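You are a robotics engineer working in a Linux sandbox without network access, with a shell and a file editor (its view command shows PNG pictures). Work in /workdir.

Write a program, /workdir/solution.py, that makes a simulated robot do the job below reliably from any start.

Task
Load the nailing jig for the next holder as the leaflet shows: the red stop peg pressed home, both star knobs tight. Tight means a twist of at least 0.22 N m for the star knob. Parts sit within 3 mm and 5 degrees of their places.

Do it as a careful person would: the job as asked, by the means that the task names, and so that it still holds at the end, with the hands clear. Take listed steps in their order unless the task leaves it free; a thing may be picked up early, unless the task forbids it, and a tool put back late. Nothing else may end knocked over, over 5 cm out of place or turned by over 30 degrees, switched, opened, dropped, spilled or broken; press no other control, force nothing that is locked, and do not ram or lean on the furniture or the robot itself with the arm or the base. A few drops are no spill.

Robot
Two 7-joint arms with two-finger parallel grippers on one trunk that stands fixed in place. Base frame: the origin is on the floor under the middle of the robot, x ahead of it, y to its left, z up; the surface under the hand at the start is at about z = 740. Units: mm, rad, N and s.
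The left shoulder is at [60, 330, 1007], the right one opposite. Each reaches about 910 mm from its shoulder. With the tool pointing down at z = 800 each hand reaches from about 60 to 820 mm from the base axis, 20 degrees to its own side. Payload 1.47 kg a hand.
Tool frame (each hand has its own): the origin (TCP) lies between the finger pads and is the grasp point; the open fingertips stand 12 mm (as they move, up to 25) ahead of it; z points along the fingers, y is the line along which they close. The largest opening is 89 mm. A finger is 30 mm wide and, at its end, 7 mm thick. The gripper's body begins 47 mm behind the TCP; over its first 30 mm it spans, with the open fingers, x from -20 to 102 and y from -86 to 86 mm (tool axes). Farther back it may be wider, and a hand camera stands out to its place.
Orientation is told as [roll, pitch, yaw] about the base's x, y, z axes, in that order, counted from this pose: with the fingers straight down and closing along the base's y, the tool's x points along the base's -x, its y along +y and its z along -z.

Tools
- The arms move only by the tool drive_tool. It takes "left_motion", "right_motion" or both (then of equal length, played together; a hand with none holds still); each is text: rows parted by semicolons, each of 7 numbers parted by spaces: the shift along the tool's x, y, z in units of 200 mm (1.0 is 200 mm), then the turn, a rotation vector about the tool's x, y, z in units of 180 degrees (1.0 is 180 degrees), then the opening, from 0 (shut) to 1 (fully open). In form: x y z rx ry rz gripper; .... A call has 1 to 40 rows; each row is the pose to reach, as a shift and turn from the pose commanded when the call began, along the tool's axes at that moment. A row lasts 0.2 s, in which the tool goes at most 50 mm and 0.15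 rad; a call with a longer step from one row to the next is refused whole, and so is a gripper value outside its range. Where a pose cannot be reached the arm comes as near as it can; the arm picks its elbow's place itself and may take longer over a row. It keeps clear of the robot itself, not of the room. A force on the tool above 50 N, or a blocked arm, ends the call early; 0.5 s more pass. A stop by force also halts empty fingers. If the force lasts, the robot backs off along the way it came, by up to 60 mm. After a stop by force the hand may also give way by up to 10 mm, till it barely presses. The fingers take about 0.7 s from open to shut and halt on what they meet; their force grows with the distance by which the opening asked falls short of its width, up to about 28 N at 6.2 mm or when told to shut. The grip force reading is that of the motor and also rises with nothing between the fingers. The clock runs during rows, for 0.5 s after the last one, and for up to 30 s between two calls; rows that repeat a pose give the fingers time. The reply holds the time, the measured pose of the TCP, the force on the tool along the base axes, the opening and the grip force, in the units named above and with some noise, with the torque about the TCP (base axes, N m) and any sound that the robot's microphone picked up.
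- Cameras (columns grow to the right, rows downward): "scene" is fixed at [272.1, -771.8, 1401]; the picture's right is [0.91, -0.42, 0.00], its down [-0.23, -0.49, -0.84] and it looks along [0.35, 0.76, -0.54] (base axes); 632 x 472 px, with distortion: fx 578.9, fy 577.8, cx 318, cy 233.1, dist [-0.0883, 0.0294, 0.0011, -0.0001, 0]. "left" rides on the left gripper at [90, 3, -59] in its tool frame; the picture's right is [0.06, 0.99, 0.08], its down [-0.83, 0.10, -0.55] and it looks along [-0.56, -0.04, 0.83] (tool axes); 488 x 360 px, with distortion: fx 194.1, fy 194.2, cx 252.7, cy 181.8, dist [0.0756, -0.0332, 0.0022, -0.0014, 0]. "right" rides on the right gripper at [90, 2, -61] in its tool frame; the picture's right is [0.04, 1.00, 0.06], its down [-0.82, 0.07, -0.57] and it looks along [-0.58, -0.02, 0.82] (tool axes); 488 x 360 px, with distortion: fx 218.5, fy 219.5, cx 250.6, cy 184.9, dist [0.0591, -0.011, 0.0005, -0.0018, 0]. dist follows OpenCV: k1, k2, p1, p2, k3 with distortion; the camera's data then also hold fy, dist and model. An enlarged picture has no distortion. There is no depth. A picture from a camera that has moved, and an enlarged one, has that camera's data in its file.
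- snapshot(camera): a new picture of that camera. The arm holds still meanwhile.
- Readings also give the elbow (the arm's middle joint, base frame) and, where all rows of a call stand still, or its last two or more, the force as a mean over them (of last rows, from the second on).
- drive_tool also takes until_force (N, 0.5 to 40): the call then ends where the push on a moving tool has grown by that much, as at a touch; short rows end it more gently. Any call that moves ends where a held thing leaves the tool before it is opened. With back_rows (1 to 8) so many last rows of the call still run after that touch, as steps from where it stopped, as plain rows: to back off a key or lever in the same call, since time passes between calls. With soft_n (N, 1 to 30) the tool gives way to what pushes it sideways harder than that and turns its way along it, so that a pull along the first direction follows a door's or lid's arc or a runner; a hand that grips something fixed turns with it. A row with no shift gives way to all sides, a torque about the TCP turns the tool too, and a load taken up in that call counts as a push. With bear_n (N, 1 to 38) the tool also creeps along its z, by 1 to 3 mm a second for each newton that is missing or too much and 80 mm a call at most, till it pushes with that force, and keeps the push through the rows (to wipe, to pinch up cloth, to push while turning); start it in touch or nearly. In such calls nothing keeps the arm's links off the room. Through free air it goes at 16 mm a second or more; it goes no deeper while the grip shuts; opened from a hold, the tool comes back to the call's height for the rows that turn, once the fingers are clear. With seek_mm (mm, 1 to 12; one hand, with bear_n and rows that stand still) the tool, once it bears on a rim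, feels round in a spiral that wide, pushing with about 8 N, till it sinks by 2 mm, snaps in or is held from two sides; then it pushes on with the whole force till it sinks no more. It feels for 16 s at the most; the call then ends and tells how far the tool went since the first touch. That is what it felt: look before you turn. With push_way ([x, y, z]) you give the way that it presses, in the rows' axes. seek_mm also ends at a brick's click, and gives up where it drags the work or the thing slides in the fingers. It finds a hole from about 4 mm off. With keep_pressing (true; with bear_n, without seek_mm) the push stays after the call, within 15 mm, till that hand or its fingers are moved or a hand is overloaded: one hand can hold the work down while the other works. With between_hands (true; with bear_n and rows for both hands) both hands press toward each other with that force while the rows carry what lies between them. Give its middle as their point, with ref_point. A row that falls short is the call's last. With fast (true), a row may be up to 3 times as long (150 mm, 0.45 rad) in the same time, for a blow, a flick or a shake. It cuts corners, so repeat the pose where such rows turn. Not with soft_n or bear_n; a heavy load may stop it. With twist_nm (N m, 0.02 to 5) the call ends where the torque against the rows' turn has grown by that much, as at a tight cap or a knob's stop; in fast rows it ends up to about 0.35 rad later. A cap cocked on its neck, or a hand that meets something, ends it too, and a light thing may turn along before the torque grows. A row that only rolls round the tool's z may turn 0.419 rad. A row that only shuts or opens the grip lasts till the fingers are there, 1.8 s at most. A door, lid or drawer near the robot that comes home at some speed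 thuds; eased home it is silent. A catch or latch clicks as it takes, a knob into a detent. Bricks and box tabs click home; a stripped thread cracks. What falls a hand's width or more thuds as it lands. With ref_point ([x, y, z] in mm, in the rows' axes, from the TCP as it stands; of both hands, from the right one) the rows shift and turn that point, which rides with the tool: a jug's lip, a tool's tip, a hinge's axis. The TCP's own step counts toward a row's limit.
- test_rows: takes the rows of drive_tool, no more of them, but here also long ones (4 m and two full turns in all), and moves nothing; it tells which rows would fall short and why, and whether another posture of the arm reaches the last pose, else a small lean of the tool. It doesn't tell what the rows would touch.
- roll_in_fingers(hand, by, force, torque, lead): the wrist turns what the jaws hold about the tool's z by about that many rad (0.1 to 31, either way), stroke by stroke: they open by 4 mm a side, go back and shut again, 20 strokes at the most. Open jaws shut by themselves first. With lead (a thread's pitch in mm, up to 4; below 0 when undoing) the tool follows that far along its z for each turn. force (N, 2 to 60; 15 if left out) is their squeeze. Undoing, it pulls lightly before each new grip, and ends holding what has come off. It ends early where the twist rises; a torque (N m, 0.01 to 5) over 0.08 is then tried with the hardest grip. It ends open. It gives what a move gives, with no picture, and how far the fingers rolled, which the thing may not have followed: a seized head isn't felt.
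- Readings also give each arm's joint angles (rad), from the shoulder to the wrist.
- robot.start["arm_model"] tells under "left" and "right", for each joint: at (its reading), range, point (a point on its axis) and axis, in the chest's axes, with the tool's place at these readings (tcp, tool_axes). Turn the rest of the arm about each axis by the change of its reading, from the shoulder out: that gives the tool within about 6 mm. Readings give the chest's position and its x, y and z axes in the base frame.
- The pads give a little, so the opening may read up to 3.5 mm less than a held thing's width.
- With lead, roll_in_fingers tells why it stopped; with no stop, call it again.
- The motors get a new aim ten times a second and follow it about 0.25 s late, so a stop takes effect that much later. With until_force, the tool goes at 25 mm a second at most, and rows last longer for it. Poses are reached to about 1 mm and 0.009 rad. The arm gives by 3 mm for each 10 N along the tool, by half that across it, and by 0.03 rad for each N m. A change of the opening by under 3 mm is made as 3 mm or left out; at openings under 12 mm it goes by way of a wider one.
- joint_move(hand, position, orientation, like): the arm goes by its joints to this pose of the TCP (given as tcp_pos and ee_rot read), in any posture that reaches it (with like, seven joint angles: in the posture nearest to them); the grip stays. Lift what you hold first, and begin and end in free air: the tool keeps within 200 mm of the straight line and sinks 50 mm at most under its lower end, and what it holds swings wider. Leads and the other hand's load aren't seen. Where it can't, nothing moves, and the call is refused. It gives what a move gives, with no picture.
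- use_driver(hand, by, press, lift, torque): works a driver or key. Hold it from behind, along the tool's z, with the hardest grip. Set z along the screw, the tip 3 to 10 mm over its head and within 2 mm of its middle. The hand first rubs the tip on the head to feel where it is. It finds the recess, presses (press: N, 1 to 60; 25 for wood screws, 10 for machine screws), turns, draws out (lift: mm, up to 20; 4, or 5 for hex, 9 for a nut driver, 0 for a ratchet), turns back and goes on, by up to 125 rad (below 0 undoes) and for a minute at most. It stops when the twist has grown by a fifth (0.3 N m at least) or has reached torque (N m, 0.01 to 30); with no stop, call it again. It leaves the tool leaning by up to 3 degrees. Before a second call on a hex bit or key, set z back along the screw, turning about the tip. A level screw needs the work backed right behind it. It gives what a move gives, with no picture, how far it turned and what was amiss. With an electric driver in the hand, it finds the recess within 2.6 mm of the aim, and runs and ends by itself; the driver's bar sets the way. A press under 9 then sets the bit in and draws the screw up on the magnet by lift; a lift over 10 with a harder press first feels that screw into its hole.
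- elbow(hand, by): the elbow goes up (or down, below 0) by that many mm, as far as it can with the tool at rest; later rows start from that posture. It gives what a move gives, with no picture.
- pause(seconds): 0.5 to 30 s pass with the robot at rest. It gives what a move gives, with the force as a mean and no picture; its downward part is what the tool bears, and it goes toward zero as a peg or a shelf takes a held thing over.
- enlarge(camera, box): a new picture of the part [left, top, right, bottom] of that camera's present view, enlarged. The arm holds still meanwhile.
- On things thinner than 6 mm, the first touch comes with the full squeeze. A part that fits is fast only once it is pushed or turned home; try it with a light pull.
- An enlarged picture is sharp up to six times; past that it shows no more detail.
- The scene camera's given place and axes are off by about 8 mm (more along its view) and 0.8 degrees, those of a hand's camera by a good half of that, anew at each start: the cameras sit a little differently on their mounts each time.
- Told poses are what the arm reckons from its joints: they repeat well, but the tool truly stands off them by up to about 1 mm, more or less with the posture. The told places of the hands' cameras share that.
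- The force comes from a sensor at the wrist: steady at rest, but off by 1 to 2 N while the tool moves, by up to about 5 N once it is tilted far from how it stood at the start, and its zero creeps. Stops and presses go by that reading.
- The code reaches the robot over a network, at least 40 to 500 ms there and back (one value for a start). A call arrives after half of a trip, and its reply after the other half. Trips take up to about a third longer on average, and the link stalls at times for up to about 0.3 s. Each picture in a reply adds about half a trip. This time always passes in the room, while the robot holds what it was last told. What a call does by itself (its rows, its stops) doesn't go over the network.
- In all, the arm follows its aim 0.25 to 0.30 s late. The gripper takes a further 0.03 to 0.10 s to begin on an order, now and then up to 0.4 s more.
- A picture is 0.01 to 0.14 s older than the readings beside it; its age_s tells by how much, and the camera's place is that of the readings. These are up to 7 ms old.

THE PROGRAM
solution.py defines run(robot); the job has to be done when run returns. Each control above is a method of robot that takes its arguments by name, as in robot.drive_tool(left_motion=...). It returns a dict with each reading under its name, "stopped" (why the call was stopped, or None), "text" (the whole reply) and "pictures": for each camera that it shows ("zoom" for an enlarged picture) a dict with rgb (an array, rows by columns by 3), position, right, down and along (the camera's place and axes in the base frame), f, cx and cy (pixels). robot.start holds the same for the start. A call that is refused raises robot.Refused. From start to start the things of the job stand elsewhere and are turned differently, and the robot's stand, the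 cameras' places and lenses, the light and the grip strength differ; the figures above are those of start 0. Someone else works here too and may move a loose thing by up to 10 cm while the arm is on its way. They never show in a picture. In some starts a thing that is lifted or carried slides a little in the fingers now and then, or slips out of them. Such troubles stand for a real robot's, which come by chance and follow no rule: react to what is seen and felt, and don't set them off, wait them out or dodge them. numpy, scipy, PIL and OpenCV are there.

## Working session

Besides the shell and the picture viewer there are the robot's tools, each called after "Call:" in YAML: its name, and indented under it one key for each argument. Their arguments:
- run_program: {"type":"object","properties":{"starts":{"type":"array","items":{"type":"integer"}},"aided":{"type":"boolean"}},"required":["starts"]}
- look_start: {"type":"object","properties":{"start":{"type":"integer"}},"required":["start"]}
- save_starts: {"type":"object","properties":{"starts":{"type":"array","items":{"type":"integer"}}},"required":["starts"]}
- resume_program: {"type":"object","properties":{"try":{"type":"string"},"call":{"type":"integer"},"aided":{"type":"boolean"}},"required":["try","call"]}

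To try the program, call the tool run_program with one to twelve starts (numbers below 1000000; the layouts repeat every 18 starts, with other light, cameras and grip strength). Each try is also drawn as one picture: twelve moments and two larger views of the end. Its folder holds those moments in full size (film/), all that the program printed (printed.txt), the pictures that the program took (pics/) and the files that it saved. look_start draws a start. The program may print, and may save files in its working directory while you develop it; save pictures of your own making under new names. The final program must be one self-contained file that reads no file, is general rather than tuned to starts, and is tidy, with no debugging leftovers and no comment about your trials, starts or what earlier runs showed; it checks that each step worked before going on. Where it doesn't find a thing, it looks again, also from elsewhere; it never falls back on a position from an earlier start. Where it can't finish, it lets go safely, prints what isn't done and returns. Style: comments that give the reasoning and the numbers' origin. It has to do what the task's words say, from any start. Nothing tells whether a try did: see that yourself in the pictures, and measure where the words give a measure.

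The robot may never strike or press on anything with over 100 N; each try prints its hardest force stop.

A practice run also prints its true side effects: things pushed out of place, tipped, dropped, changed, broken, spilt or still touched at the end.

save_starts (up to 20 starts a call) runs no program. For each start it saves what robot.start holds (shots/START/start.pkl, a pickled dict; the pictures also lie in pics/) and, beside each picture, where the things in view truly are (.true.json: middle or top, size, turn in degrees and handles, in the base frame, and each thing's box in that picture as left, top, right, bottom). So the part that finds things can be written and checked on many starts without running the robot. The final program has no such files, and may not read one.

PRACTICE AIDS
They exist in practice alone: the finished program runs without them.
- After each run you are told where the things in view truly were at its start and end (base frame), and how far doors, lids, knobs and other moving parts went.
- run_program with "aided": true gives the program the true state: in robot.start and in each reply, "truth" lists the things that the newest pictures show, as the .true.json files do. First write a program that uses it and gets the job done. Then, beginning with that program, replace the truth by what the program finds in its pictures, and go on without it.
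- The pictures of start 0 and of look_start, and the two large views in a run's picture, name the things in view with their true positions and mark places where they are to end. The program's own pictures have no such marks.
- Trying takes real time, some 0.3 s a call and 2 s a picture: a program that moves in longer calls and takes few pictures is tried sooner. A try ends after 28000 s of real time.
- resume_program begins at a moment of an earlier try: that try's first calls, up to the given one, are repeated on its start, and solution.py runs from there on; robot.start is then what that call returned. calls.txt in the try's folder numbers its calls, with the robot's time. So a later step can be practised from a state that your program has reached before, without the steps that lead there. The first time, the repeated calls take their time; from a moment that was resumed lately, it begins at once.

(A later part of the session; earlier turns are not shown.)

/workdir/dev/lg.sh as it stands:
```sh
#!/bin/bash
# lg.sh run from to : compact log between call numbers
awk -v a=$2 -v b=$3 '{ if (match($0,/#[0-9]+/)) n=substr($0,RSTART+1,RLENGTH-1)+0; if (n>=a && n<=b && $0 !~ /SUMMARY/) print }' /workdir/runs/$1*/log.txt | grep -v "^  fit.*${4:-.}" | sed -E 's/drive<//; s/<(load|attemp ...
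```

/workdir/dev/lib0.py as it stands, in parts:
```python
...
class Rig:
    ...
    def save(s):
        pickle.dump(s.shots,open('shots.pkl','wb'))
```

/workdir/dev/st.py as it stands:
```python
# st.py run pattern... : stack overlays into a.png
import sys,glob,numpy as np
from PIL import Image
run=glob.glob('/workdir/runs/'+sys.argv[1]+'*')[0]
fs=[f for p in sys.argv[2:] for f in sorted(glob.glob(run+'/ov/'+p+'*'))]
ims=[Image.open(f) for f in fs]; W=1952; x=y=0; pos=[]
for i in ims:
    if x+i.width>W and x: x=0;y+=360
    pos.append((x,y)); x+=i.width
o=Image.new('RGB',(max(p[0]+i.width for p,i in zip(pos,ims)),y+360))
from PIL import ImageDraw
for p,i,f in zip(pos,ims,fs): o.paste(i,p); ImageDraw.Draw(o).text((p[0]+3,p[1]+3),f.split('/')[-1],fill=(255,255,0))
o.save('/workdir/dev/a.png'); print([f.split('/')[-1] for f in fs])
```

Call:
run_program:
  starts: [51,57,49,56,39,45,44,42]

```text
start 51: the program ran to its end; ended at 1431 s after 727 calls; force stops 0; side effects: none; picture: runs/031_start51/film.png
truly, at the start (base frame, mm): side slat middle [682.0, 247.0, 778.0], turned -111.0 degrees; side slat middle [604.0, 278.0, 778.0], turned -111.0 degrees; tapered core middle [526.0, -290.0, 776.0], turned -93.0 degrees; face slat middle [642.0, 261.0, 795.0], turned -111.0 degrees; nail guide middle [703.0, -281.0, 762.0], turned -59.0 degrees; stop peg middle [482.0, 89.0, 802.0], turned 84.0 degrees; star knob middle [500.0, -30.0, 757.0], turned -133.0 degrees; star knob middle [483.0, -99.0, 757.0], turned -98.0 degrees; peg block middle [482.0, 89.0, 759.0], turned -103.0 degrees
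truly, at the end (base frame, mm): side slat middle [637.0, -29.0, 804.0], turned -88.0 degrees; side slat middle [707.0, -32.0, 813.0], turned -97.0 degrees; tapered core middle [672.0, -31.0, 793.0], turned -92.0 degrees; face slat middle [672.0, -31.0, 838.0], turned -93.0 degrees; nail guide middle [671.0, -30.0, 855.0], turned -93.0 degrees; stop peg middle [614.0, -29.0, 799.0], turned 61.0 degrees; star knob middle [675.0, 36.0, 855.0], turned -170.0 degrees; star knob middle [669.0, -98.0, 855.0], turned -173.0 degrees; peg block middle [482.0, 89.0, 759.0], turned -103.0 degrees; slat stand middle [642.0, 262.0, 760.0], turned -109.0 degrees
steps 14 calls 727 cpu 190 | #59 Could not seat the core: it is no longer where it was. | DROP side | #117 SLIP at [685. -84. 956.] | #117 Could not seat the far side slat: it has slipped out of the fingers. | #272 Could not seat the far side slat: it does not go into its seat. | #305 Could not seat the far side slat: the core is not in its seat. | DROP peg | #487 SLIP at [609. -67. 974.] | #487 Could not seat the stop peg: it has slipped out of the fingers. | DROP knob | #602 SLIP at [646.  54. 911.] | #602 Could not seat the left knob: it has slipped out of the fingers. | #727 The jig is loaded.

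start 57: the program ran to its end; ended at 2864 s after 1534 calls; force stops 0; side effects: jg knob0 on the floor; picture: runs/031_start57/film.png
truly, at the start (base frame, mm): side slat middle [676.0, 308.0, 765.0], turned 84.0 degrees; side slat middle [590.0, 319.0, 765.0], turned -96.0 degrees; tapered core middle [480.0, -187.0, 763.0], turned -73.0 degrees; face slat middle [633.0, 314.0, 783.0], turned 84.0 degrees; nail guide middle [719.0, -225.0, 749.0], turned -78.0 degrees; stop peg middle [533.0, 88.0, 790.0], turned -179.0 degrees; star knob middle [440.0, -23.0, 743.0], turned -46.0 degrees; star knob middle [597.0, -178.0, 743.0], turned -61.0 degrees; peg block middle [533.0, 88.0, 746.0], turned -55.0 degrees; slat stand middle [633.0, 314.0, 747.0], turned -96.0 degrees
truly, at the end (base frame, mm): side slat middle [693.0, 27.0, 792.0], turned -94.0 degrees; side slat middle [621.0, 26.0, 792.0], turned -84.0 degrees; tapered core middle [657.0, 26.0, 780.0], turned -89.0 degrees; face slat middle [657.0, 26.0, 827.0], turned -89.0 degrees; nail guide middle [656.0, 26.0, 844.0], turned -89.0 degrees; stop peg middle [597.0, 24.0, 786.0], turned 38.0 degrees; star knob middle [202.0, 132.0, 3.0], turned -134.0 degrees; star knob middle [655.0, 95.0, 844.0], turned -105.0 degrees; peg block middle [532.0, 89.0, 746.0], turned -55.0 degrees; slat stand middle [633.0, 314.0, 747.0], turned -96.0 degrees
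steps 10 calls 1534 cpu 785 | DROP face | #194 SLIP at [618. -25. 915.] | #194 Could not seat the face slat: it has slipped out of the fingers. | #218 Could not seat the face slat: the near side slat is not in its seat. | DROP peg | #360 SLIP at [594.  37. 963.] | #360 Could not seat the stop peg: it has slipped out of the fingers. | DROP knob | #494 SLIP at [632. 130. 896.] | #494 Could not seat the left knob: it has slipped out of the fingers. | #661 Could not seat the left knob: as it was held it could not be seated. | #716 Could not seat the right knob: no hand can get at it as it lies. | #952 Could not seat the right knob: it is not to be found. | #990 Could not seat the right knob: no hand can get at it as it lies. | #1030 Could not seat the right knob: no hand can get at it as it lies. | #1202 Could not seat the right knob: no hand can get at it as it lies. | #1264 Could not seat the right knob: no hand can get at it as it lies. | #1289 Could not seat the right knob: no hand can get at it as it lies. | #1531 Could not seat the right knob: it is not to be found. | #1534 Not done: seat the right knob; tighten the right knob; try the left knob again; try the right knob again.

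start 49: the program ran to its end; ended at 1189 s after 772 calls; force stops 0; side effects: jg knob1 on the floor; jg guide is still touched; picture: runs/031_start49/film.png
truly, at the start (base frame, mm): side slat middle [644.0, 223.0, 777.0], turned -68.0 degrees; side slat middle [688.0, 239.0, 777.0], turned 112.0 degrees; tapered core middle [469.0, -276.0, 774.0], turned -111.0 degrees; face slat middle [602.0, 206.0, 795.0], turned 112.0 degrees; nail guide middle [671.0, -345.0, 759.0], turned -98.0 degrees; stop peg middle [508.0, 59.0, 803.0], turned -37.0 degrees; star knob middle [502.0, -57.0, 753.0], turned -105.0 degrees; star knob middle [467.0, -168.0, 753.0], turned -108.0 degrees; peg block middle [508.0, 59.0, 756.0], turned -96.0 degrees
truly, at the end (base frame, mm): side slat middle [701.0, -73.0, 805.0], turned -101.0 degrees; side slat middle [625.0, -63.0, 814.0], turned -92.0 degrees; tapered core middle [663.0, -69.0, 793.0], turned -97.0 degrees; face slat middle [664.0, -69.0, 842.0], turned -96.0 degrees; nail guide middle [472.0, -229.0, 1081.0], turned -135.0 degrees; stop peg middle [599.0, -61.0, 799.0], turned -44.0 degrees; star knob middle [502.0, -57.0, 753.0], turned -105.0 degrees; star knob middle [1027.0, 221.0, 13.0], turned -119.0 degrees; slat stand middle [644.0, 222.0, 757.0], turned -67.0 degrees; peg block middle [508.0, 59.0, 756.0], turned -96.0 degrees
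steps 6 calls 772 cpu 243 | DROP core | #68 SLIP at [ 629. -116.  948.] | #68 Could not seat the core: it has slipped out of the fingers. | DROP side | #218 SLIP at [589. -57. 948.] | #218 Could not seat the near side slat: it has slipped out of the fingers. | DROP guide | #430 SLIP at [632. -82. 912.] | #430 Could not seat the nail guide: it has slipped out of the fingers. | #684 Could not seat the nail guide: the face slat is not in its seat. | #765 Could not seat the face slat: there is no room to put it down. | #766 Could not seat the face slat: there is no room to put it down. | #767 Could not get clear: there is no room to put it down. | #767 Could not seat the face slat: there is no room to put it down. | #768 Could not seat the face slat: there is no room to put it down. | #769 Could not get clear: there is no room to put it down. | #769 Could not seat the face slat: there is no room to put it down. | #770 Could not seat the face slat: there is no room to put it down. | #771 Could not get clear: there is no room to put it down. | #771 Could not let go: there is no room to put it down. | #772 Not done: seat the face slat; seat the nail guide; seat the left knob; tighten the left knob; seat the right k

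start 56: the program ran to its end; ended at 1231 s after 555 calls; force stops 0; side effects: none; picture: runs/031_start56/film.png
truly, at the start (base frame, mm): side slat middle [583.0, 296.0, 774.0], turned -87.0 degrees; side slat middle [539.0, 294.0, 774.0], turned -87.0 degrees; tapered core middle [518.0, -234.0, 771.0], turned -81.0 degrees; face slat middle [628.0, 297.0, 791.0], turned -87.0 degrees; nail guide middle [727.0, -285.0, 756.0], turned -84.0 degrees; stop peg middle [482.0, 123.0, 799.0], turned -17.0 degrees; star knob middle [482.0, -19.0, 751.0], turned -91.0 degrees; star knob middle [604.0, -230.0, 751.0], turned -105.0 degrees; peg block middle [482.0, 123.0, 753.0], turned -126.0 degrees
truly, at the end (base frame, mm): side slat middle [620.0, 8.0, 801.0], turned -85.0 degrees; side slat middle [694.0, 12.0, 800.0], turned -94.0 degrees; tapered core middle [657.0, 11.0, 789.0], turned -90.0 degrees; face slat middle [656.0, 12.0, 837.0], turned -92.0 degrees; nail guide middle [658.0, 10.0, 854.0], turned -90.0 degrees; stop peg middle [596.0, 10.0, 795.0], turned -18.0 degrees; star knob middle [656.0, 81.0, 855.0], turned 137.0 degrees; star knob middle [658.0, -61.0, 855.0], turned -41.0 degrees; peg block middle [482.0, 123.0, 753.0], turned -126.0 degrees; slat stand middle [582.0, 295.0, 754.0], turned -86.0 degrees
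steps 14 calls 555 cpu 263 | DROP guide | #277 SLIP at [619.  -7. 912.] | #277 Could not seat the nail guide: it has slipped out of the fingers. | DROP knob | #342 SLIP at [632. 106. 906.] | #342 Could not seat the left knob: it has slipped out of the fingers. | DROP knob | #468 SLIP at [ 654. -106.  906.] | #468 Could not seat the right knob: it has slipped out of the fingers. | #555 The jig is loaded.

start 39: the program ran to its end; ended at 1751 s after 802 calls; force stops 0; side effects: none; picture: runs/031_start39/film.png
truly, at the start (base frame, mm): side slat middle [676.0, 308.0, 765.0], turned 84.0 degrees; side slat middle [590.0, 319.0, 765.0], turned -96.0 degrees; tapered core middle [480.0, -187.0, 763.0], turned -73.0 degrees; face slat middle [633.0, 314.0, 783.0], turned 84.0 degrees; nail guide middle [719.0, -225.0, 749.0], turned -78.0 degrees; stop peg middle [533.0, 88.0, 790.0], turned -179.0 degrees; star knob middle [440.0, -23.0, 743.0], turned -46.0 degrees; star knob middle [597.0, -178.0, 743.0], turned -61.0 degrees; peg block middle [533.0, 88.0, 746.0], turned -55.0 degrees; slat stand middle [633.0, 314.0, 747.0], turned -96.0 degrees
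truly, at the end (base frame, mm): side slat middle [693.0, 27.0, 792.0], turned -94.0 degrees; side slat middle [621.0, 26.0, 792.0], turned -84.0 degrees; tapered core middle [657.0, 26.0, 780.0], turned -89.0 degrees; face slat middle [657.0, 26.0, 827.0], turned -88.0 degrees; nail guide middle [656.0, 26.0, 844.0], turned -89.0 degrees; stop peg middle [597.0, 24.0, 786.0], turned -179.0 degrees; star knob middle [655.0, 95.0, 844.0], turned -49.0 degrees; star knob middle [658.0, -44.0, 844.0], turned -68.0 degrees; peg block middle [533.0, 88.0, 746.0], turned -55.0 degrees; slat stand middle [632.0, 314.0, 747.0], turned -96.0 degrees
steps 14 calls 802 cpu 226 | DROP side | #138 SLIP at [609.  78. 935.] | #138 Could not seat the near side slat: it has slipped out of the fingers. | #283 Could not seat the near side slat: no hand can get at it as it lies. | DROP face | #502 SLIP at [634. -31. 914.] | #502 Could not seat the face slat: it has slipped out of the fingers. | #620 Could not seat the nail guide: it is no longer where it was. | DROP guide | #644 SLIP at [618.  -8. 905.] | #644 Could not seat the nail guide: it has slipped out of the fingers. | #802 The jig is loaded.

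start 45: the program ran to its end; ended at 1590 s after 868 calls; force stops 0; side effects: none; picture: runs/031_start45/film.png
truly, at the start (base frame, mm): side slat middle [653.0, 180.0, 776.0], turned -112.0 degrees; side slat middle [696.0, 161.0, 776.0], turned 68.0 degrees; tapered core middle [508.0, -288.0, 774.0], turned -95.0 degrees; face slat middle [611.0, 198.0, 795.0], turned 68.0 degrees; nail guide middle [657.0, -292.0, 758.0], turned -90.0 degrees; stop peg middle [511.0, 14.0, 803.0], turned 178.0 degrees; star knob middle [453.0, -52.0, 753.0], turned -105.0 degrees; star knob middle [422.0, -152.0, 753.0], turned -77.0 degrees; peg block middle [511.0, 14.0, 755.0], turned -107.0 degrees
truly, at the end (base frame, mm): side slat middle [686.0, -64.0, 804.0], turned -101.0 degrees; side slat middle [609.0, -56.0, 804.0], turned -91.0 degrees; tapered core middle [648.0, -61.0, 792.0], turned -96.0 degrees; face slat middle [648.0, -62.0, 842.0], turned -96.0 degrees; nail guide middle [647.0, -60.0, 860.0], turned -96.0 degrees; stop peg middle [584.0, -54.0, 798.0], turned 172.0 degrees; star knob middle [655.0, 13.0, 861.0], turned -108.0 degrees; star knob middle [762.0, 232.0, 763.0], turned -120.0 degrees; slat stand middle [653.0, 179.0, 756.0], turned -112.0 degrees; peg block middle [511.0, 14.0, 755.0], turned -107.0 degrees
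steps 10 calls 868 cpu 377 | DROP core | #68 SLIP at [636. -99. 947.] | #68 Could not seat the core: it has slipped out of the fingers. | DROP face | #259 SLIP at [626. -92. 923.] | #259 Could not seat the face slat: it has slipped out of the fingers. | #406 Could not seat the left knob: it is no longer where it was. | DROP knob | #432 SLIP at [652.  27. 905.] | #432 Could not seat the left knob: it has slipped out of the fingers. | #518 Could not seat the right knob: no hand can get at it as it lies. | #594 Could not seat the right knob: no hand can get at it as it lies. | #624 Could not seat the right knob: no hand can get at it as it lies. | #666 Could not seat the right knob: no hand can get at it as it lies. | #745 Could not seat the right knob: no hand can get at it as it lies. | #773 Could not seat the right knob: no hand can get at it as it lies. | #787 Could not seat the right knob: no hand can get at it as it lies. | #865 Could not seat the right knob: no hand can get at it as it lies. | #868 Not done: seat the right knob; tighten the right knob; try the left knob again; try the right knob again.

start 44: the program ran to its end; ended at 1465 s after 753 calls; force stops 0; side effects: none; picture: runs/031_start44/film.png
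truly, at the start (base frame, mm): side slat middle [634.0, 249.0, 778.0], turned -86.0 degrees; side slat middle [592.0, 246.0, 778.0], turned -86.0 degrees; tapered core middle [541.0, -237.0, 775.0], turned -113.0 degrees; face slat middle [677.0, 250.0, 795.0], turned -86.0 degrees; nail guide middle [682.0, -240.0, 761.0], turned -73.0 degrees; stop peg middle [468.0, 134.0, 802.0], turned 147.0 degrees; star knob middle [503.0, -5.0, 756.0], turned -52.0 degrees; star knob middle [547.0, -31.0, 756.0], turned -86.0 degrees; peg block middle [468.0, 134.0, 758.0], turned -126.0 degrees; slat stand middle [634.0, 248.0, 759.0], turned -86.0 degrees
truly, at the end (base frame, mm): side slat middle [617.0, 6.0, 813.0], turned -85.0 degrees; side slat middle [687.0, 7.0, 812.0], turned -94.0 degrees; tapered core middle [652.0, 6.0, 792.0], turned -90.0 degrees; face slat middle [653.0, 6.0, 838.0], turned -90.0 degrees; nail guide middle [652.0, 6.0, 855.0], turned -90.0 degrees; stop peg middle [593.0, 5.0, 798.0], turned 146.0 degrees; star knob middle [652.0, 73.0, 855.0], turned 74.0 degrees; star knob middle [652.0, -63.0, 855.0], turned -176.0 degrees; peg block middle [468.0, 133.0, 758.0], turned -126.0 degrees; slat stand middle [633.0, 247.0, 759.0], turned -87.0 degrees
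steps 13 calls 753 cpu 206 | #64 SLIP at [ 541. -238.  951.] | #64 Could not seat the core: it has slipped out of the fingers. | DROP side | #131 SLIP at [673.  25. 946.] | #131 Could not seat the far side slat: it has slipped out of the fingers. | DROP side | #285 SLIP at [598.  20. 951.] | #285 Could not seat the near side slat: it has slipped out of the fingers. | #317 Could not seat the near side slat: no hand can get at it as it lies. | #343 Could not seat the near side slat: the fingers met something. | #368 Could not seat the near side slat: the fingers met something. | #580 Could not seat the left knob: it is no longer where it was. | DROP knob | #644 SLIP at [640. -69. 911.] | #644 Could not seat the right knob: it has slipped out of the fingers. | #742 Could not try the right knob again: no hand can get at it. | #744 Could not try the right knob again: no hand can get at it. | #746 Could not try the right knob again: no hand can get at it. | #747 Could not try the right knob again: no hand can get at it. | #748 Could not try the right knob again: no hand can get at it. | #749 Could not try the right knob again: no hand can get at it. | #750 Could not try the right knob again: no hand can get at it. | #751 Could not try the right knob again: no hand can get at it. | #753 Not done: try the right knob again.

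start 42: the simulator could not run this start; take another
```

```bash
cd /workdir/dev; W=160 ./lg.sh 031_start44 640 745 | grep -v "go<scour" | cut -c1-170
```

```text
 #640 t1108 r go<travel<visit [546.2 -29.6 911.] yaw 3.7 tilt 0.2 F [1.1 0.4 -0.8] op 33.6 
 #641 t1109 r swing<travel<visit<lower [653.4 -62.3 911.5] yaw -30.1 tilt 0.1 F [1.1 0.1 -0.3] op 33.6 
 #642 t1110 r go<_dmeasure<lower [640.3 -68.7 910.8] yaw -30.0 tilt 0.1 F [1.4 0.2 -0.5] op 33.6 
 #643 t1111 r open_to<_dmeasure<lower [640.5 -68.6 911.3] yaw -30.0 tilt 0.1 F [1.5 0.4 -0.3] op 37.6 
 #644 RAISED drive_tool None [640.5 -68.6 911.3] it has slipped out of the fingers
Could not seat the right knob: it has slipped out of the fingers.
 #645 t1114 l recover<run [450.3 250.1 1069.7] yaw -45.3 tilt 28.2 F [0.1 -0.6 0.1] op 46.8 {'seconds': 1.5} 
 #646 t1117 r go<recover [640.4 -68.3 960.8] yaw -30.0 tilt 0.1 F [1.1 0.3 -0.4] op 0.0 uf10 
== step 10 seat the right knob call #646 cpu 160
 #647 t1118 r swing<travel<visit<scour [626.4 -67.2 958.4] yaw -5.6 tilt 0.2 F [1.4 0.4 -0.4] op 0.0 
 see #658 is_there knob 0.10 at [641.2 -129.5 767.1] yaw -137.3 moved [-0.1 -0.25 -0.84] [-0.57 -0.33 -0.07] 
 #659 t1135 r swing<travel<visit<scour [584.9 -73.6 957.9] yaw -4.9 tilt 0.1 F [0.7 0.5 -0.5] op 0.0 
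 #670 t1153 r swing<travel<visit<scour [677.7 -86.3 957.7] yaw -8.9 tilt 0.0 F [1.2 0.2 -0.5] op 0.0 
 #681 t1172 r swing<travel<visit<survey [539.7 -120.3 1060.3] yaw -20.2 tilt 0.2 F [1.2 0.3 -0.4] op 0.0 
 see #683 sight knob 0.10 at [421.3 -448.5 746.4] yaw 91.6 moved [-1.74 -2.31 -1.72] [0.01 0.01 -0.33] 
 see #684 sight knob 0.71 at [544.7 -237.6 746.3] yaw 71.0 moved [-0.44 -3.48 -1.84] [-0.06 -0.02 8.09] 
 see #685 sight knob 0.66 at [544.3 -237. 747.8] yaw 71.4 moved [1.07 -1.51 -0.12] [-0.01 -0. -1.66] 
 #686 t1176 r swing<travel<visit<review [631.9 5.8 947.5] yaw -10.1 tilt 0.2 F [1.2 0.3 -0.3] op 0.0 
 see #690 examine guide 0.65 at [651.9 5.9 842.1] yaw -90.0 moved [-0.21 0.01 0.03] [0.04 0.04 0.06] 
 EXAMINE #690 nail guide (array([-0.53, -0.77, 0.15]), '0.1')
 WAY straight ('right', 'cost 0.1', 'w 33.1 op 57.1', 'tips', array([0., 0., 4.]), 'tilt 0 yaw -49') cpu 0.2
 #691 t1179 r swing<travel<pick<fetch [544.1 -238.1 907.4] yaw -48.7 tilt 0.4 F [1.2 0.6 -0.3] op 0.0 
 #692 t1180 r open_to<pick<fetch [544.8 -237.2 907.4] yaw -49.1 tilt 0.3 F [1.3 0.2 -0.4] op 57.2 
 see #693 sight knob 0.75 at [544.5 -238.8 744.2] yaw 70.8 moved [-1.17 -0.27 -2.11] [-0.1 0.03 -0.27] 
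 #694 t1186 r go<take<pick [544.6 -238.7 807.6] yaw -49.1 tilt 0.2 F [1. 0.2 -0.1] op 57.2 uf5 
 see #695 sight knob 0.71 at [544.6 -238.6 743.5] yaw 70.7 moved [0.18 -0.03 -0.7] [0.05 -0.08 -0.08] 
 #696 t1187 r go<take<pick [544.3 -238.4 801.6] yaw -49.1 tilt 0.2 F [1. 0.4 0.1] op 57.2 uf5 
 #697 t1190 r feel<take<pick [544.3 -238.9 771.8] yaw -49.1 tilt 0.2 F [1.1 0.3 -0.1] op 57.2 uf5 
 #698 t1192 r open_to<take<pick [544.9 -238.6 772.9] yaw -49.3 tilt 0.2 F [1.1 0.2 2.3] op 33.6 
 #699 t1194 r go<pick<fetch [544.3 -238.5 812.5] yaw -49.4 tilt 0.3 F [1. 0.5 -0.8] op 33.6 uf35 
 WAY placing ('right', 'cost 0.1', 'w 33.1 op 57.1', 'tips', array([0., 0., 4.]), 'tilt 0 yaw -30') cpu 0.0
 #700 t1196 r go<travel<visit [544.6 -238.7 913.] yaw -49.4 tilt 0.3 F [0.6 0.2 -0.7] op 33.6 
 #701 t1198 r swing<travel<visit<lower [652.5 -63. 913.6] yaw -30.3 tilt 0.0 F [1. 0.1 -0.5] op 33.6 
 see #705 measure knob 0.64 at [652.6 -63. 883.] yaw 89.8 moved [-0.08 -0.28 -1.16] [-0.05 0.14 0.17] 
 #706 t1203 r go<lower [652.8 -62.6 891.2] yaw -30.3 tilt 0.0 F [0.9 0.2 -0.4] op 33.6 uf4 
 see #710 measure knob 0.67 at [652.9 -62.6 860.6] yaw 89.9 moved [-0.02 -0. 0.] [-0.01 0.04 0.06] 
 #711 t1207 r go<lower [652.7 -62.6 891.] yaw -30.3 tilt 0.0 F [0.9 0.4 -0.4] op 33.6 uf4 
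 #712 t1210 r feel<lower [652.6 -63.2 880.2] yaw -30.3 tilt 0.0 F [1.3 0.3 0.2] op 33.6 uf4 r11 TOUCH
 #713 t1218 r engage<lower [652.5 -62.7 879.] yaw 42.1 tilt 0.2 F [-1.2 -0.6 5.1] op 33.6 {'bear_n': 5} 
 #714 t1220 r feel<engage<lower [652.5 -62.7 879.] yaw 42.0 tilt 0.2 F [0.4 0.3 -1.6] op 33.6 uf9 r10 TOUCH
 #715 t1221 r go<engage<lower [652.5 -62.7 879.] yaw 42.0 tilt 0.2 F [0.3 0.3 -0.7] op 33.6 
 #716 t1223 r open_to<release [652.5 -62.7 879.] yaw 42.0 tilt 0.3 F [1.1 0.6 -0.1] op 57.6 
 #717 t1225 r go<release [652.7 -62.8 919.3] yaw 42.0 tilt 0.3 F [1.3 0.5 -0.7] op 57.6 
== step 11 tighten the right knob call #717 cpu 201
 #718 t1231 r swing<travel<visit<tighten [652.9 -63. 920.4] yaw -17.8 tilt 0.2 F [1.3 0.3 -0.6] op 57.6 
 #719 t1232 r open_to<tighten [652.8 -63. 920.3] yaw -17.8 tilt 0.1 F [1.2 0.4 -0.6] op 47.6 
 #720 t1234 r go<tighten [652.6 -62.7 896.6] yaw -17.8 tilt 0.0 F [1. 0.9 -0.2] op 47.6 uf4 
 #721 t1237 r feel<tighten [652.7 -62.5 877.2] yaw -17.8 tilt 0.0 F [1.2 0.6 -0.1] op 47.6 uf4 
 #722 t1238 r open_to<tighten [652.6 -62.9 877.3] yaw -17.8 tilt 0.1 F [0.6 -0.4 0.1] op 33.6 
 #723 t1305 r tighten<run [652.2 -63.4 874.7] yaw 32.3 tilt 1.0 F [1.3 0.7 -0.5] op 50.4 {'by': 25.0, 'torque': 0.33, 'lead': np.float64(1.4006545238030217)} fi
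 #724 t1380 r tighten<run [651.7 -62.6 871.9] yaw 50.5 tilt 0.3 F [0.9 0.2 -0.4] op 49.6 {'by': 25.0, 'torque': 0.33, 'lead': np.float64(1.4006545238030217)} fi
 #725 t1401 r tighten<run [652.4 -62.9 872.1] yaw -132.9 tilt 0.3 F [1. 0.3 -0.3] op 48.8 {'by': 25.0, 'torque': 0.33, 'lead': np.float64(1.4006545238030217)} f
 #726 t1402 r open_to<tighten [652.4 -62.9 872.1] yaw -132.9 tilt 0.3 F [0.9 0.3 -0.1] op 48.8 
 #727 t1404 r go<tighten [652.3 -62.7 912.] yaw -132.9 tilt 0.3 F [0.9 0.2 -0.4] op 48.8 
 see #730 examine knob 0.62 at [652.5 -63.7 841.6] yaw -146.6 moved [-0.2 0.05 -7.] [0.06 -0.7 51.24] 
 EXAMINE #730 right knob (array([0.09, 0.17, -5.92]), '0.4')
== step 12 try the left knob again call #730 cpu 203
 #731 t1409 r swing<travel<park<visit [450.2 -250.1 1070.8] yaw 45.2 tilt 28.3 F [1.2 0.1 -0.7] op 48.8 
 #732 t1412 l swing<travel<visit<tighten [652.5 71.8 907.] yaw -86.6 tilt 0.3 F [0. 0.2 0.] op 46.8 
 #733 t1414 l open_to<tighten [652.4 71.7 905.9] yaw -86.6 tilt 0.3 F [0. -0.2 0.1] op 46.8 
 #734 t1415 l go<tighten [652.3 71.8 895.4] yaw -86.6 tilt 0.3 F [0.3 -0.2 0.] op 46.8 uf4 
 #735 t1418 l feel<tighten [652.2 71.7 876.4] yaw -86.6 tilt 0.3 F [-0.1 0. 0.] op 46.8 uf4 
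 #736 t1420 l open_to<tighten [651.8 71.5 876.7] yaw -86.6 tilt 0.4 F [-1.2 -0.2 0.1] op 32.4 
 #737 t1435 l tighten<run [652.2 72.2 876.9] yaw -61.2 tilt 0.5 F [0.2 0.1 -0.1] op 48.8 {'by': 25.0, 'torque': 0.33, 'lead': np.float64(1.4006545238030217)} fi
 #738 t1436 l open_to<tighten [652.3 72.2 876.9] yaw -61.2 tilt 0.5 F [0.1 -0.2 -0.1] op 48.8 
 #739 t1438 l go<tighten [652.1 72.2 917.4] yaw -61.2 tilt 0.5 F [0. 0. 0.1] op 48.8 
 see #742 examine knob 0.74 at [652. 72.8 846.8] yaw -75.9 moved [0.48 0.02 -0.08] [-0.27 0.55 10.73] 
 EXAMINE #742 left knob (array([0.28, -0.04, 0.03]), '0.4')
== step 13 try the right knob again call #742 cpu 205
Could not try the right knob again: no hand can get at it.
 #743 t1442 l recover<run [652.1 72.3 916.8] yaw -61.2 tilt 0.5 F [-0.1 0. 0.1] op 48.8 {'seconds': 1.5} 
 #744 t1445 l go<recover [652.1 72.1 966.6] yaw -61.2 tilt 0.5 F [0.1 -0.1 0.1] op 48.8 uf10 
== step 13 try the right knob again call #744 cpu 205
Could not try the right knob again: no hand can get at it.
 #745 t1447 l recover<run [652. 72.1 966.5] yaw -61.2 tilt 0.5 F [0.1 -0.1 -0.1] op 48.8 {'seconds': 1.5} 
```

```bash
cd /workdir/dev; W=160 ./lg.sh 031_start49 425 770 | grep -v "go<scour\|<park" | cut -c1-170; grep -n -i "thud\|sound\|heard" /workdir/runs/031_start49/log.txt | cut -c1-60,150-330 | head -20
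```

```text
 #425 t657 r go<pick<fetch [671. -344.8 817.7] yaw -98.2 tilt 0.1 F [0.1 0.1 -3.1] op 18.4 uf35 
 WAY placing ('right', 'cost 0.7', 'w 18.3 op 42.3', 'tips', array([0. , 0. , 9.6]), 'tilt 0 yaw -96') cpu 0.1
 #426 t659 r go<travel<visit [671.4 -344.5 912.9] yaw -98.2 tilt 0.1 F [0.1 0.3 -2.7] op 18.4 
 #427 t660 r swing<travel<visit<lower [663.7 -68.4 912.2] yaw -96.3 tilt 0.3 F [-0.7 -0.4 -3.] op 18.4 
 #428 t662 r go<_dmeasure<lower [632. -81.8 912.2] yaw -96.3 tilt 0.2 F [0. 0.1 -2.5] op 18.4 
 #429 t662 r open_to<_dmeasure<lower [632. -81.8 912.5] yaw -96.3 tilt 0.2 F [0. 0.2 -0.3] op 22.0 
 #430 RAISED drive_tool None [632. -81.8 912.5] it has slipped out of the fingers
Could not seat the nail guide: it has slipped out of the fingers.
 #431 t666 l recover<run [449.8 250.3 1070.1] yaw -45.1 tilt 28.1 F [0.1 0.1 0.2] op 21.2 {'seconds': 1.5} 
 #432 t669 r go<recover [631.6 -81.7 962.4] yaw -96.3 tilt 0.2 F [-0.2 0.2 -0.6] op 0.0 uf10 
== step 7 seat the nail guide call #432 cpu 132
 #433 t672 r swing<travel<visit<scour [616.9 -80.1 953.4] yaw -6.6 tilt 0.3 F [0. 0.4 -0.2] op 0.0 
 see #443 scour guide 0.34 at [626.6 -61.2 859.1] yaw -97.1 moved [626.64 -61.17 859.14] [7.53 -8.63 -96.8] 
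 see #445 is_there guide 0.33 at [626.6 -61.5 859.3] yaw -97.2 moved [0.34 0.03 0.16] [0.16 -0.03 -0.07] 
 see #447 is_there guide 0.18 at [623.5 -155.9 860.8] yaw 92.3 moved [-0.36 0.23 0.67] [-0.1 -0.1 -0.06] 
 #448 t685 r swing<travel<visit<scour [585.7 -74.5 953.3] yaw -4.8 tilt 0.2 F [-0.2 0. 0.] op 0.0 
 see #458 scour guide 0.37 at [640.3 -35.2 850.7] yaw 168.3 moved [-53.41 26.92 -7.18] [100.13 -131.34 -17.06] 
 see #460 is_there guide 0.34 at [641.7 -31.9 845.3] yaw 168.4 moved [0.1 1.47 6.28] [0.38 0.61 0.03] 
 #461 t698 r swing<travel<visit<scour [677.9 -86.7 952.5] yaw -9.0 tilt 0.2 F [-0.4 0.4 -0.4] op 0.0 
 #472 t709 r swing<travel<visit<survey [540. -120.3 1060.1] yaw -19.9 tilt 0.2 F [0.1 0.2 -0.2] op 0.0 
 see #474 sight guide 0.15 at [412.4 -428.3 742.8] yaw 88.3 moved [-0.17 -0.9 -0.01] [-0.02 -0. 0.11] 
 see #475 sight guide 0.17 at [412.4 -427.9 742.8] yaw -101.2 moved [-0.35 0.84 -0.04] [-0.03 -0.01 0.1] 
 see #476 sight guide 0.25 at [824.3 -148.1 742.7] yaw 173.7 moved [0.56 -0.92 -0.04] [0.32 -0. -0.] 
 #478 t723 l swing<travel<visit<survey [540.6 119.8 1058.9] yaw 20.1 tilt 0.1 F [0.3 0. 0.6] op 21.2 
 see #480 sight guide 0.14 at [550.5 381.8 744.4] yaw -1.8 moved [1.19 2.01 1.66] [-0.02 -0.07 0.73] 
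 see #481 sight guide 0.15 at [384.6 137.9 742.9] yaw -96.8 moved [-0.24 0.43 -0.04] [-0.21 0.03 -0.02] 
 see #482 sight guide 0.12 at [381.9 122.2 742.7] yaw -97.2 moved [-0.33 0.24 -0.08] [0.08 -0.07 0.9] 
 #484 t737 r swing<travel<visit<scour [586.3 -220. 953.1] yaw -19.0 tilt 0.3 F [0. 0.4 -0.3] op 0.0 
 see #494 scour guide 0.44 at [571. -120.9 852.1] yaw -11.9 moved [571.02 -120.89 852.15] [178.09 -18.44 15.42] 
 see #496 is_there guide 0.34 at [571.1 -120.6 852.2] yaw -11.9 moved [0.07 -0.33 -0.04] [-0.09 -0.22 0.04] 
 #498 t759 l swing<travel<visit<scour [585.6 73.9 953.] yaw 4.7 tilt 0.2 F [0.1 0. 0.5] op 21.2 
 #510 t782 r swing<travel<visit<scour [455.1 -75.6 953.3] yaw 2.1 tilt 0.0 F [-0.1 0.3 -0.2] op 0.0 
 #521 t793 r swing<travel<visit<scour [716. -220.4 952.1] yaw -20.9 tilt 0.3 F [-0.3 0.7 -0.3] op 0.0 
 #533 t814 l swing<travel<visit<scour [677.6 86.5 953.3] yaw 9.3 tilt 0.1 F [0. -0.2 0.6] op 21.2 
 #545 t835 r swing<travel<visit<scour [455.3 -221.1 952.7] yaw -15.8 tilt 0.2 F [-0.3 0.3 -0.5] op 0.0 
 see #555 scour guide 0.32 at [573.6 -132.6 810.9] yaw 88.5 moved [573.61 -132.59 810.93] [80.29 69.73 70.58] 
 see #557 is_there guide 0.17 at [569.1 -127.1 813.6] yaw 89.0 moved [5.63 1.41 -4.9] [0.55 0.42 -0.94] 
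 #559 t858 l swing<travel<visit<scour [455.2 75.2 952.8] yaw -1.8 tilt 0.3 F [-0.1 -0.5 0.8] op 21.2 
 #571 t878 r swing<travel<visit<scour [587.8 -366.2 953.2] yaw -34.7 tilt 0.0 F [0. 0.3 -0.2] op 0.0 
 #583 t901 l swing<travel<visit<scour [585.9 194. 952.6] yaw 16.2 tilt 0.2 F [0. -0.4 0.3] op 21.2 
 #595 t922 r swing<travel<visit<scour [718. -366.2 953.1] yaw -34.1 tilt 0.3 F [0.1 0.2 0.] op 0.0 
 #607 t944 l swing<travel<visit<scour [708.4 194.2 952.4] yaw 18.7 tilt 0.2 F [-0.3 -0.5 0.6] op 21.2 
 #619 t967 r swing<travel<visit<scour [457.7 -366.2 952.7] yaw -36.4 tilt 0.2 F [0. 0.3 -0.3] op 0.0 
 #631 t989 l swing<travel<visit<scour [455.3 194.8 952.8] yaw 12.0 tilt 0.3 F [0.2 -0.5 0.6] op 21.2 
 #642 t999 l swing<travel<visit<scour [586. 194.2 952.6] yaw 16.0 tilt 0.2 F [0.1 -0.3 0.9] op 21.2 
 #653 t1009 l swing<travel<visit<scour [707.9 194.8 952.1] yaw 18.6 tilt 0.2 F [0.1 -0.4 0.8] op 21.2 
 #664 t1020 l swing<travel<visit<scour [454.9 194.7 952.7] yaw 12.1 tilt 0.2 F [0. -0.3 0.7] op 21.2 
 #676 t1041 r swing<travel<visit<review [642.5 -68.4 943.3] yaw -10.1 tilt 0.3 F [-0.1 0.3 -0.3] op 0.0 
 see #680 examine face 0.21 at [663.5 -69.2 840.8] yaw -96.5 moved [0.71 0.4 0.05] [-0.72 0.3 0.1] 
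 EXAMINE #680 face slat None
 see #684 examine face 0.20 at [663.6 -69.2 840.8] yaw -96.5 moved [0.91 0.1 -0.13] [-0.77 0.4 0.16] 
 EXAMINE #684 face slat None
Could not seat the nail guide: the face slat is not in its seat.
 #685 t1046 l recover<run [449.8 249.8 1070.2] yaw -45.3 tilt 28.0 F [0. -0.1 0.2] op 21.2 {'seconds': 1.5} 
 #686 t1049 r go<recover [642.2 -68.5 992.5] yaw -10.2 tilt 0.3 F [-0.1 0.3 -0.2] op 0.0 uf10 
== step 4 seat the face slat call #686 cpu 190
 #687 t1050 r swing<travel<visit<scour [649.4 -67.1 952.6] yaw -6.6 tilt 0.3 F [-0.1 0. 0.] op 0.0 
 see #697 scour face 0.66 at [627.5 -62.1 860.3] yaw -97.1 moved [627.49 -62.12 860.25] [7.3 -8.44 -96.8] 
 see #699 is_there face 0.64 at [627.5 -63. 860.6] yaw -97.0 moved [0.84 0.14 0.31] [-0.46 0.28 -0.01] 
 #700 t1063 r swing<travel<visit<scour [584.6 -73.5 953.2] yaw -4.9 tilt 0.1 F [-0.1 0.3 -0.1] op 0.0 
 see #710 scour face 0.38 at [630.6 -27.6 855.4] yaw 92.2 moved [630.6 -27.57 855.38] [-10.16 -7.9 92.01] 
 see #712 is_there face 0.44 at [631.6 -33.5 853.9] yaw 92.0 moved [-5.96 -0.42 -1.8] [-0.29 0.42 -0.07] 
 #713 t1075 r swing<travel<visit<scour [678.1 -86.8 952.1] yaw -9.2 tilt 0.3 F [-0.1 0.2 -0.5] op 0.0 
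 see #723 scour face 0.30 at [668.1 -67.3 859.9] yaw -97.9 moved [668.13 -67.35 859.92] [104.75 -119.71 -31.33] 
 see #725 is_there face 0.30 at [667.9 -67.2 860.4] yaw -97.9 moved [-0.15 0.46 -0.25] [-0.37 -0.06 0.03] 
 #727 t1093 l swing<travel<visit<survey [480.1 270.1 1060.2] yaw -24.9 tilt 0.1 F [0.1 -0.4 0.6] op 21.2 
 see #729 sight rack 0.72 at [645.7 216.8 742.4] yaw -67.2 moved [-5.93 0.37 0.02] [-0.59 0.18 -0.27] 
 see #730 sight rack 0.70 at [640.1 231.5 741.4] yaw -67.2 moved [-0.04 0.88 -0.82] [-0.38 0.2 -0.25] 
 see #731 sight rack 0.89 at [644. 221.8 741.7] yaw -67.2 moved [0.47 0.85 -0.9] [-0.34 0.34 -0.2] 
 #735 t1099 r swing<travel<visit<survey [480.3 -270.1 1059.9] yaw 24.8 tilt 0.2 F [-0.1 0.2 -0.1] op 0.0 
 see #737 sight rack 0.07 at [462.8 -252.4 742.3] yaw -6.6 moved [0.7 -0.94 -0.08] [0. 0.1 -0.06] 
 see #738 sight rack 0.10 at [456.3 -306.2 739.9] yaw -6.5 moved [0.27 -4.25 -2.41] [-0.02 0.56 -0.03] 
 see #739 sight rack 0.10 at [459.6 -277. 739.8] yaw -6.5 moved [0.23 -5.71 -2.48] [-0.15 0.67 -0.03] 
 #741 t1108 l swing<travel<visit<scour [585.5 74. 952.3] yaw 4.7 tilt 0.1 F [0.1 -0.3 0.5] op 21.2 
 see #751 scour face 0.30 at [626.8 -57.4 855.] yaw -96.3 moved [626.82 -57.36 855.03] [-114.34 128.02 -10.75] 
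 see #753 is_there face 0.71 at [628.7 -60.6 856.5] yaw -97.4 moved [2.97 -2.49 -1.11] [1.17 1.82 0.74] 
 WAY straight None cpu 7.6
 WAY roundabout ('right', 'cost 2.6', 'w 80.4 op 88.8', 'tips', array([45. , 0. , -5.8]), 'tilt 15 yaw 85') cpu 3.3
 #755 t1137 r swing<travel<pick<fetch [613.6 -111.9 906.1] yaw 84.7 tilt 15.1 F [-2.1 -1.1 2.5] op 0.0 
 #756 t1139 r open_to<pick<fetch [613. -112.5 904.2] yaw 84.8 tilt 15.2 F [0. 0.4 -0.3] op 88.7 
 see #758 sight face 0.49 at [626.5 -63.6 858.6] yaw -97.6 moved [3.24 -1.37 2.37] [-0.61 0.39 -0.21] 
 #759 t1140 r go<take<pick [611.2 -115.2 901.3] yaw 84.2 tilt 15.1 F [-0.2 0.2 -0.5] op 88.7 uf5 
 see #761 sight face 0.53 at [626.7 -64.5 858.6] yaw -97.6 moved [0.87 0.29 -0.04] [-1.67 0.05 -0.08] 
 #762 t1142 r go<take<pick [612.7 -116.3 896.7] yaw 83.9 tilt 13.9 F [0. -0.1 -0.6] op 88.7 uf5 
 #763 t1145 r feel<take<pick [618.9 -110.9 867.3] yaw 83.9 tilt 13.7 F [0. 0.1 0.] op 88.7 uf5 
 #764 t1146 r open_to<take<pick [618.7 -111.7 868.2] yaw 83.9 tilt 13.7 F [-0.6 -0.1 2.1] op 82.1 
 #765 t1149 r go<pick<fetch [618.5 -111.6 907.7] yaw 83.9 tilt 13.6 F [0. 0.1 -2.8] op 82.1 uf35 
 WAY placing None cpu 0.0
 WAY passing None cpu 0.3
Could not seat the face slat: there is no room to put it down.
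 #766 t1154 l recover<run [450.1 249.9 1070.] yaw -45.2 tilt 27.8 F [0. -0.3 0.5] op 21.2 {'seconds': 1.5} 
== step 4 seat the face slat call #766 cpu 220
 WAY placing None cpu 0.0
 WAY passing None cpu 0.3
Could not seat the face slat: there is no room to put it down.
 #767 t1158 l recover<run [450.1 249.9 1070.] yaw -45.2 tilt 27.8 F [0.1 -0.3 0.4] op 21.2 {'seconds': 1.5} 
Could not get clear: there is no room to put it down.
== step 4 seat the face slat call #767 cpu 225
 WAY placing None cpu 0.0
 WAY passing None cpu 0.3
Could not seat the face slat: there is no room to put it down.
 #768 t1166 l recover<run [450.1 249.9 1070.] yaw -45.2 tilt 27.9 F [0. -0.1 0.5] op 21.2 {'seconds': 1.5} 
== step 4 seat the face slat call #768 cpu 228
 WAY placing None cpu 0.0
 WAY passing None cpu 0.3
Could not seat the face slat: there is no room to put it down.
 #769 t1171 l recover<run [450.1 249.9 1070.] yaw -45.2 tilt 27.8 F [0. -0.3 0.5] op 21.2 {'seconds': 1.5} 
Could not get clear: there is no room to put it down.
== step 4 seat the face slat call #769 cpu 233
 WAY placing None cpu 0.0
 WAY passing None cpu 0.3
Could not seat the face slat: there is no room to put it down.
 #770 t1178 l recover<run [450.1 249.9 1070.] yaw -45.2 tilt 27.9 F [-0.1 -0.3 0.5] op 21.2 {'seconds': 1.5} 
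== step 4 seat the face slat call #770 cpu 236
 WAY placing None cpu 0.0
 WAY passing None cpu 0.3
Could not seat the face slat: there is no room to put it down.
376:   #405 t632 r drive<press<attempt<_dattempt [599.2 -62.d: snap
```

```bash
cd /workdir/dev; python st.py 031_start49 443_ 445_ 460_ 496_ 699_; cp a.png b.png; python st.py 031_start44 730_ 710_ 742_; python - <<'E'
from PIL import Image
a,b=Image.open('/workdir/dev/b.png'),Image.open('/workdir/dev/a.png').crop((0,0,1952,360))
o=Image.new('RGB',(1952,a.height+360)); o.paste(a,(0,0)); o.paste(b,(0,a.height)); o.save('/workdir/dev/a.png')
E
W=160 ./lg.sh 031_start49 60 125 | grep -v "go<scour\|<park" | cut -c1-170
```

```text
['443_scour_guide_79.jpg', '445_is_there_guide_80.jpg', '460_is_there_guide_83.jpg', '496_is_there_guide_91.jpg', '699_is_there_face_97.jpg']
['730_examine_knob_128.jpg', '710_measure_knob_127.jpg', '742_examine_knob_129.jpg']
 #60 t88 r go<take<pick [468.9 -276.3 842.9] yaw -110.8 tilt 0.1 F [-0.3 0. -0.2] op 45.5 uf5 
 #61 t91 r feel<take<pick [468.6 -276. 813.2] yaw -110.8 tilt 0.1 F [-0.2 -0.1 -0.2] op 45.5 uf5 
 #62 t92 r open_to<take<pick [468.4 -276.4 813.2] yaw -110.9 tilt 0.4 F [-0.7 -0.1 0.2] op 22.3 
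 #63 t95 r go<pick<fetch [468.4 -276.6 853.3] yaw -110.8 tilt 0.4 F [-0.4 0. -2.2] op 22.3 uf35 
 WAY placing ('right', 'cost 0.7', 'w 22.0 op 46.0', 'tips', array([0. , 0. , 44.6]), 'tilt 0 yaw -97') cpu 0.0
 #64 t96 r go<travel<visit [468.1 -276.8 948.1] yaw -110.8 tilt 0.3 F [0.1 0.1 -2.6] op 22.3 
 #65 t99 r swing<travel<visit<lower [662.6 -68.7 947.7] yaw -96.6 tilt 0.2 F [0. 0. -2.3] op 22.3 
 #66 t100 r go<_dmeasure<lower [628.9 -116.7 948.] yaw -96.6 tilt 0.2 F [-0.2 0.2 -2.3] op 22.3 
 #67 t102 r open_to<_dmeasure<lower [628.9 -116.5 947.6] yaw -96.6 tilt 0.2 F [-0.1 0.2 0.2] op 25.9 
 #68 RAISED drive_tool None [628.9 -116.5 947.6] it has slipped out of the fingers
Could not seat the core: it has slipped out of the fingers.
 #69 t105 l recover<run [450. 250.3 1070.1] yaw -44.9 tilt 28.0 F [0.3 -0.1 0.] op 88.7 {'seconds': 1.5} 
 #70 t108 r go<recover [628.7 -115.7 997.8] yaw -96.6 tilt 0.2 F [-0.1 -0.2 0.] op 0.0 uf10 
== step 1 seat the core call #70 cpu 11
 #71 t110 r swing<travel<visit<scour [613.8 -114.7 953.] yaw -9.7 tilt 0.2 F [-0.1 0.1 0.3] op 0.0 
 see #81 scour core 0.50 at [477.6 -185.5 746.] yaw -83.8 moved [477.62 -185.5 746.02] [1.43 -4.73 -83.7] 
 see #83 is_there core 0.30 at [477.2 -189.1 744.2] yaw -83.9 moved [3.46 -0.96 -1.9] [-4.01 0.09 -0.11] 
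 #84 t121 r swing<travel<visit<scour [585.7 -75.4 952.3] yaw -4.8 tilt 0.3 F [0.1 0.1 -0.4] op 0.0 
 #95 t132 r swing<travel<visit<scour [677.7 -86. 953.4] yaw -9.2 tilt 0.2 F [-0.8 -0.6 0.1] op 0.0 
 #106 t142 r swing<travel<visit<survey [539.5 -120.3 1060.2] yaw -19.9 tilt 0.2 F [-0.4 0. -0.1] op 0.0 
 see #108 sight core 0.20 at [477.4 -233.5 742.9] yaw -93.9 moved [-0.32 -0.41 0.2] [-0.35 -0.12 -0.08] 
 see #109 sight core 0.61 at [478. -232.9 743.9] yaw 86.5 moved [9.13 -1.22 1.22] [-0.32 -0.29 -0.45] 
 see #110 sight core 0.61 at [477.9 -233.3 743.1] yaw 86.5 moved [0.51 -0.56 0.29] [-0.2 -0.06 -0.44] 
 #111 t145 r swing<travel<visit<review [642.1 -68.6 942.7] yaw -9.9 tilt 0.1 F [0.2 -0.2 -0.5] op 0.0 
 WAY straight ('right', 'cost 1.3', 'w 22.0 op 46.0', 'tips', array([0. , 0. , 44.6]), 'tilt 1 yaw 86') cpu 0.1
 #112 t151 r swing<travel<pick<fetch [477.4 -233.1 901.5] yaw 86.5 tilt 0.7 F [0. 0. -0.2] op 0.0 
 #113 t152 r open_to<pick<fetch [477.6 -233. 901.7] yaw 86.5 tilt 0.7 F [-0.3 -0.1 -0.2] op 46.1 
 see #115 sight core 0.69 at [477.7 -233.2 743.5] yaw 86.4 moved [0.13 0.28 0.4] [1.08 0.09 -0.05] 
 #116 t156 r go<take<pick [478.5 -232.8 848.] yaw 86.5 tilt 0.5 F [0. -0.2 -0.2] op 46.1 uf5 
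 see #118 sight core 0.77 at [477.5 -233.3 743.5] yaw 86.5 moved [-0.12 0.21 -0.07] [0.08 0.05 0.04] 
 #119 t157 r go<take<pick [478.6 -233.1 842.8] yaw 86.5 tilt 0.5 F [0. 0. 0.3] op 46.1 uf5 
 #120 t160 r feel<take<pick [478. -233. 813.5] yaw 86.5 tilt 0.5 F [0. 0.2 -0.1] op 46.1 uf5 
 #121 t162 r open_to<take<pick [477.9 -233.1 813.5] yaw 86.5 tilt 0.4 F [-0.9 -0.7 1.4] op 22.3 
 #122 t164 r go<pick<fetch [477.6 -233. 853.] yaw 86.5 tilt 0.5 F [-0.2 -0.1 -2.6] op 22.3 uf35 
 WAY placing ('right', 'cost 1.3', 'w 22.0 op 46.0', 'tips', array([0. , 0. , 44.6]), 'tilt 0 yaw -97') cpu 0.1
 #123 t166 r go<travel<visit [479.1 -233.1 948.5] yaw 86.5 tilt 1.1 F [-0.2 0. -2.6] op 22.3 
 #124 t170 r swing<travel<visit<lower [662.5 -69. 947.9] yaw -96.5 tilt 0.3 F [0.1 -0.1 -2.2] op 22.3 
```

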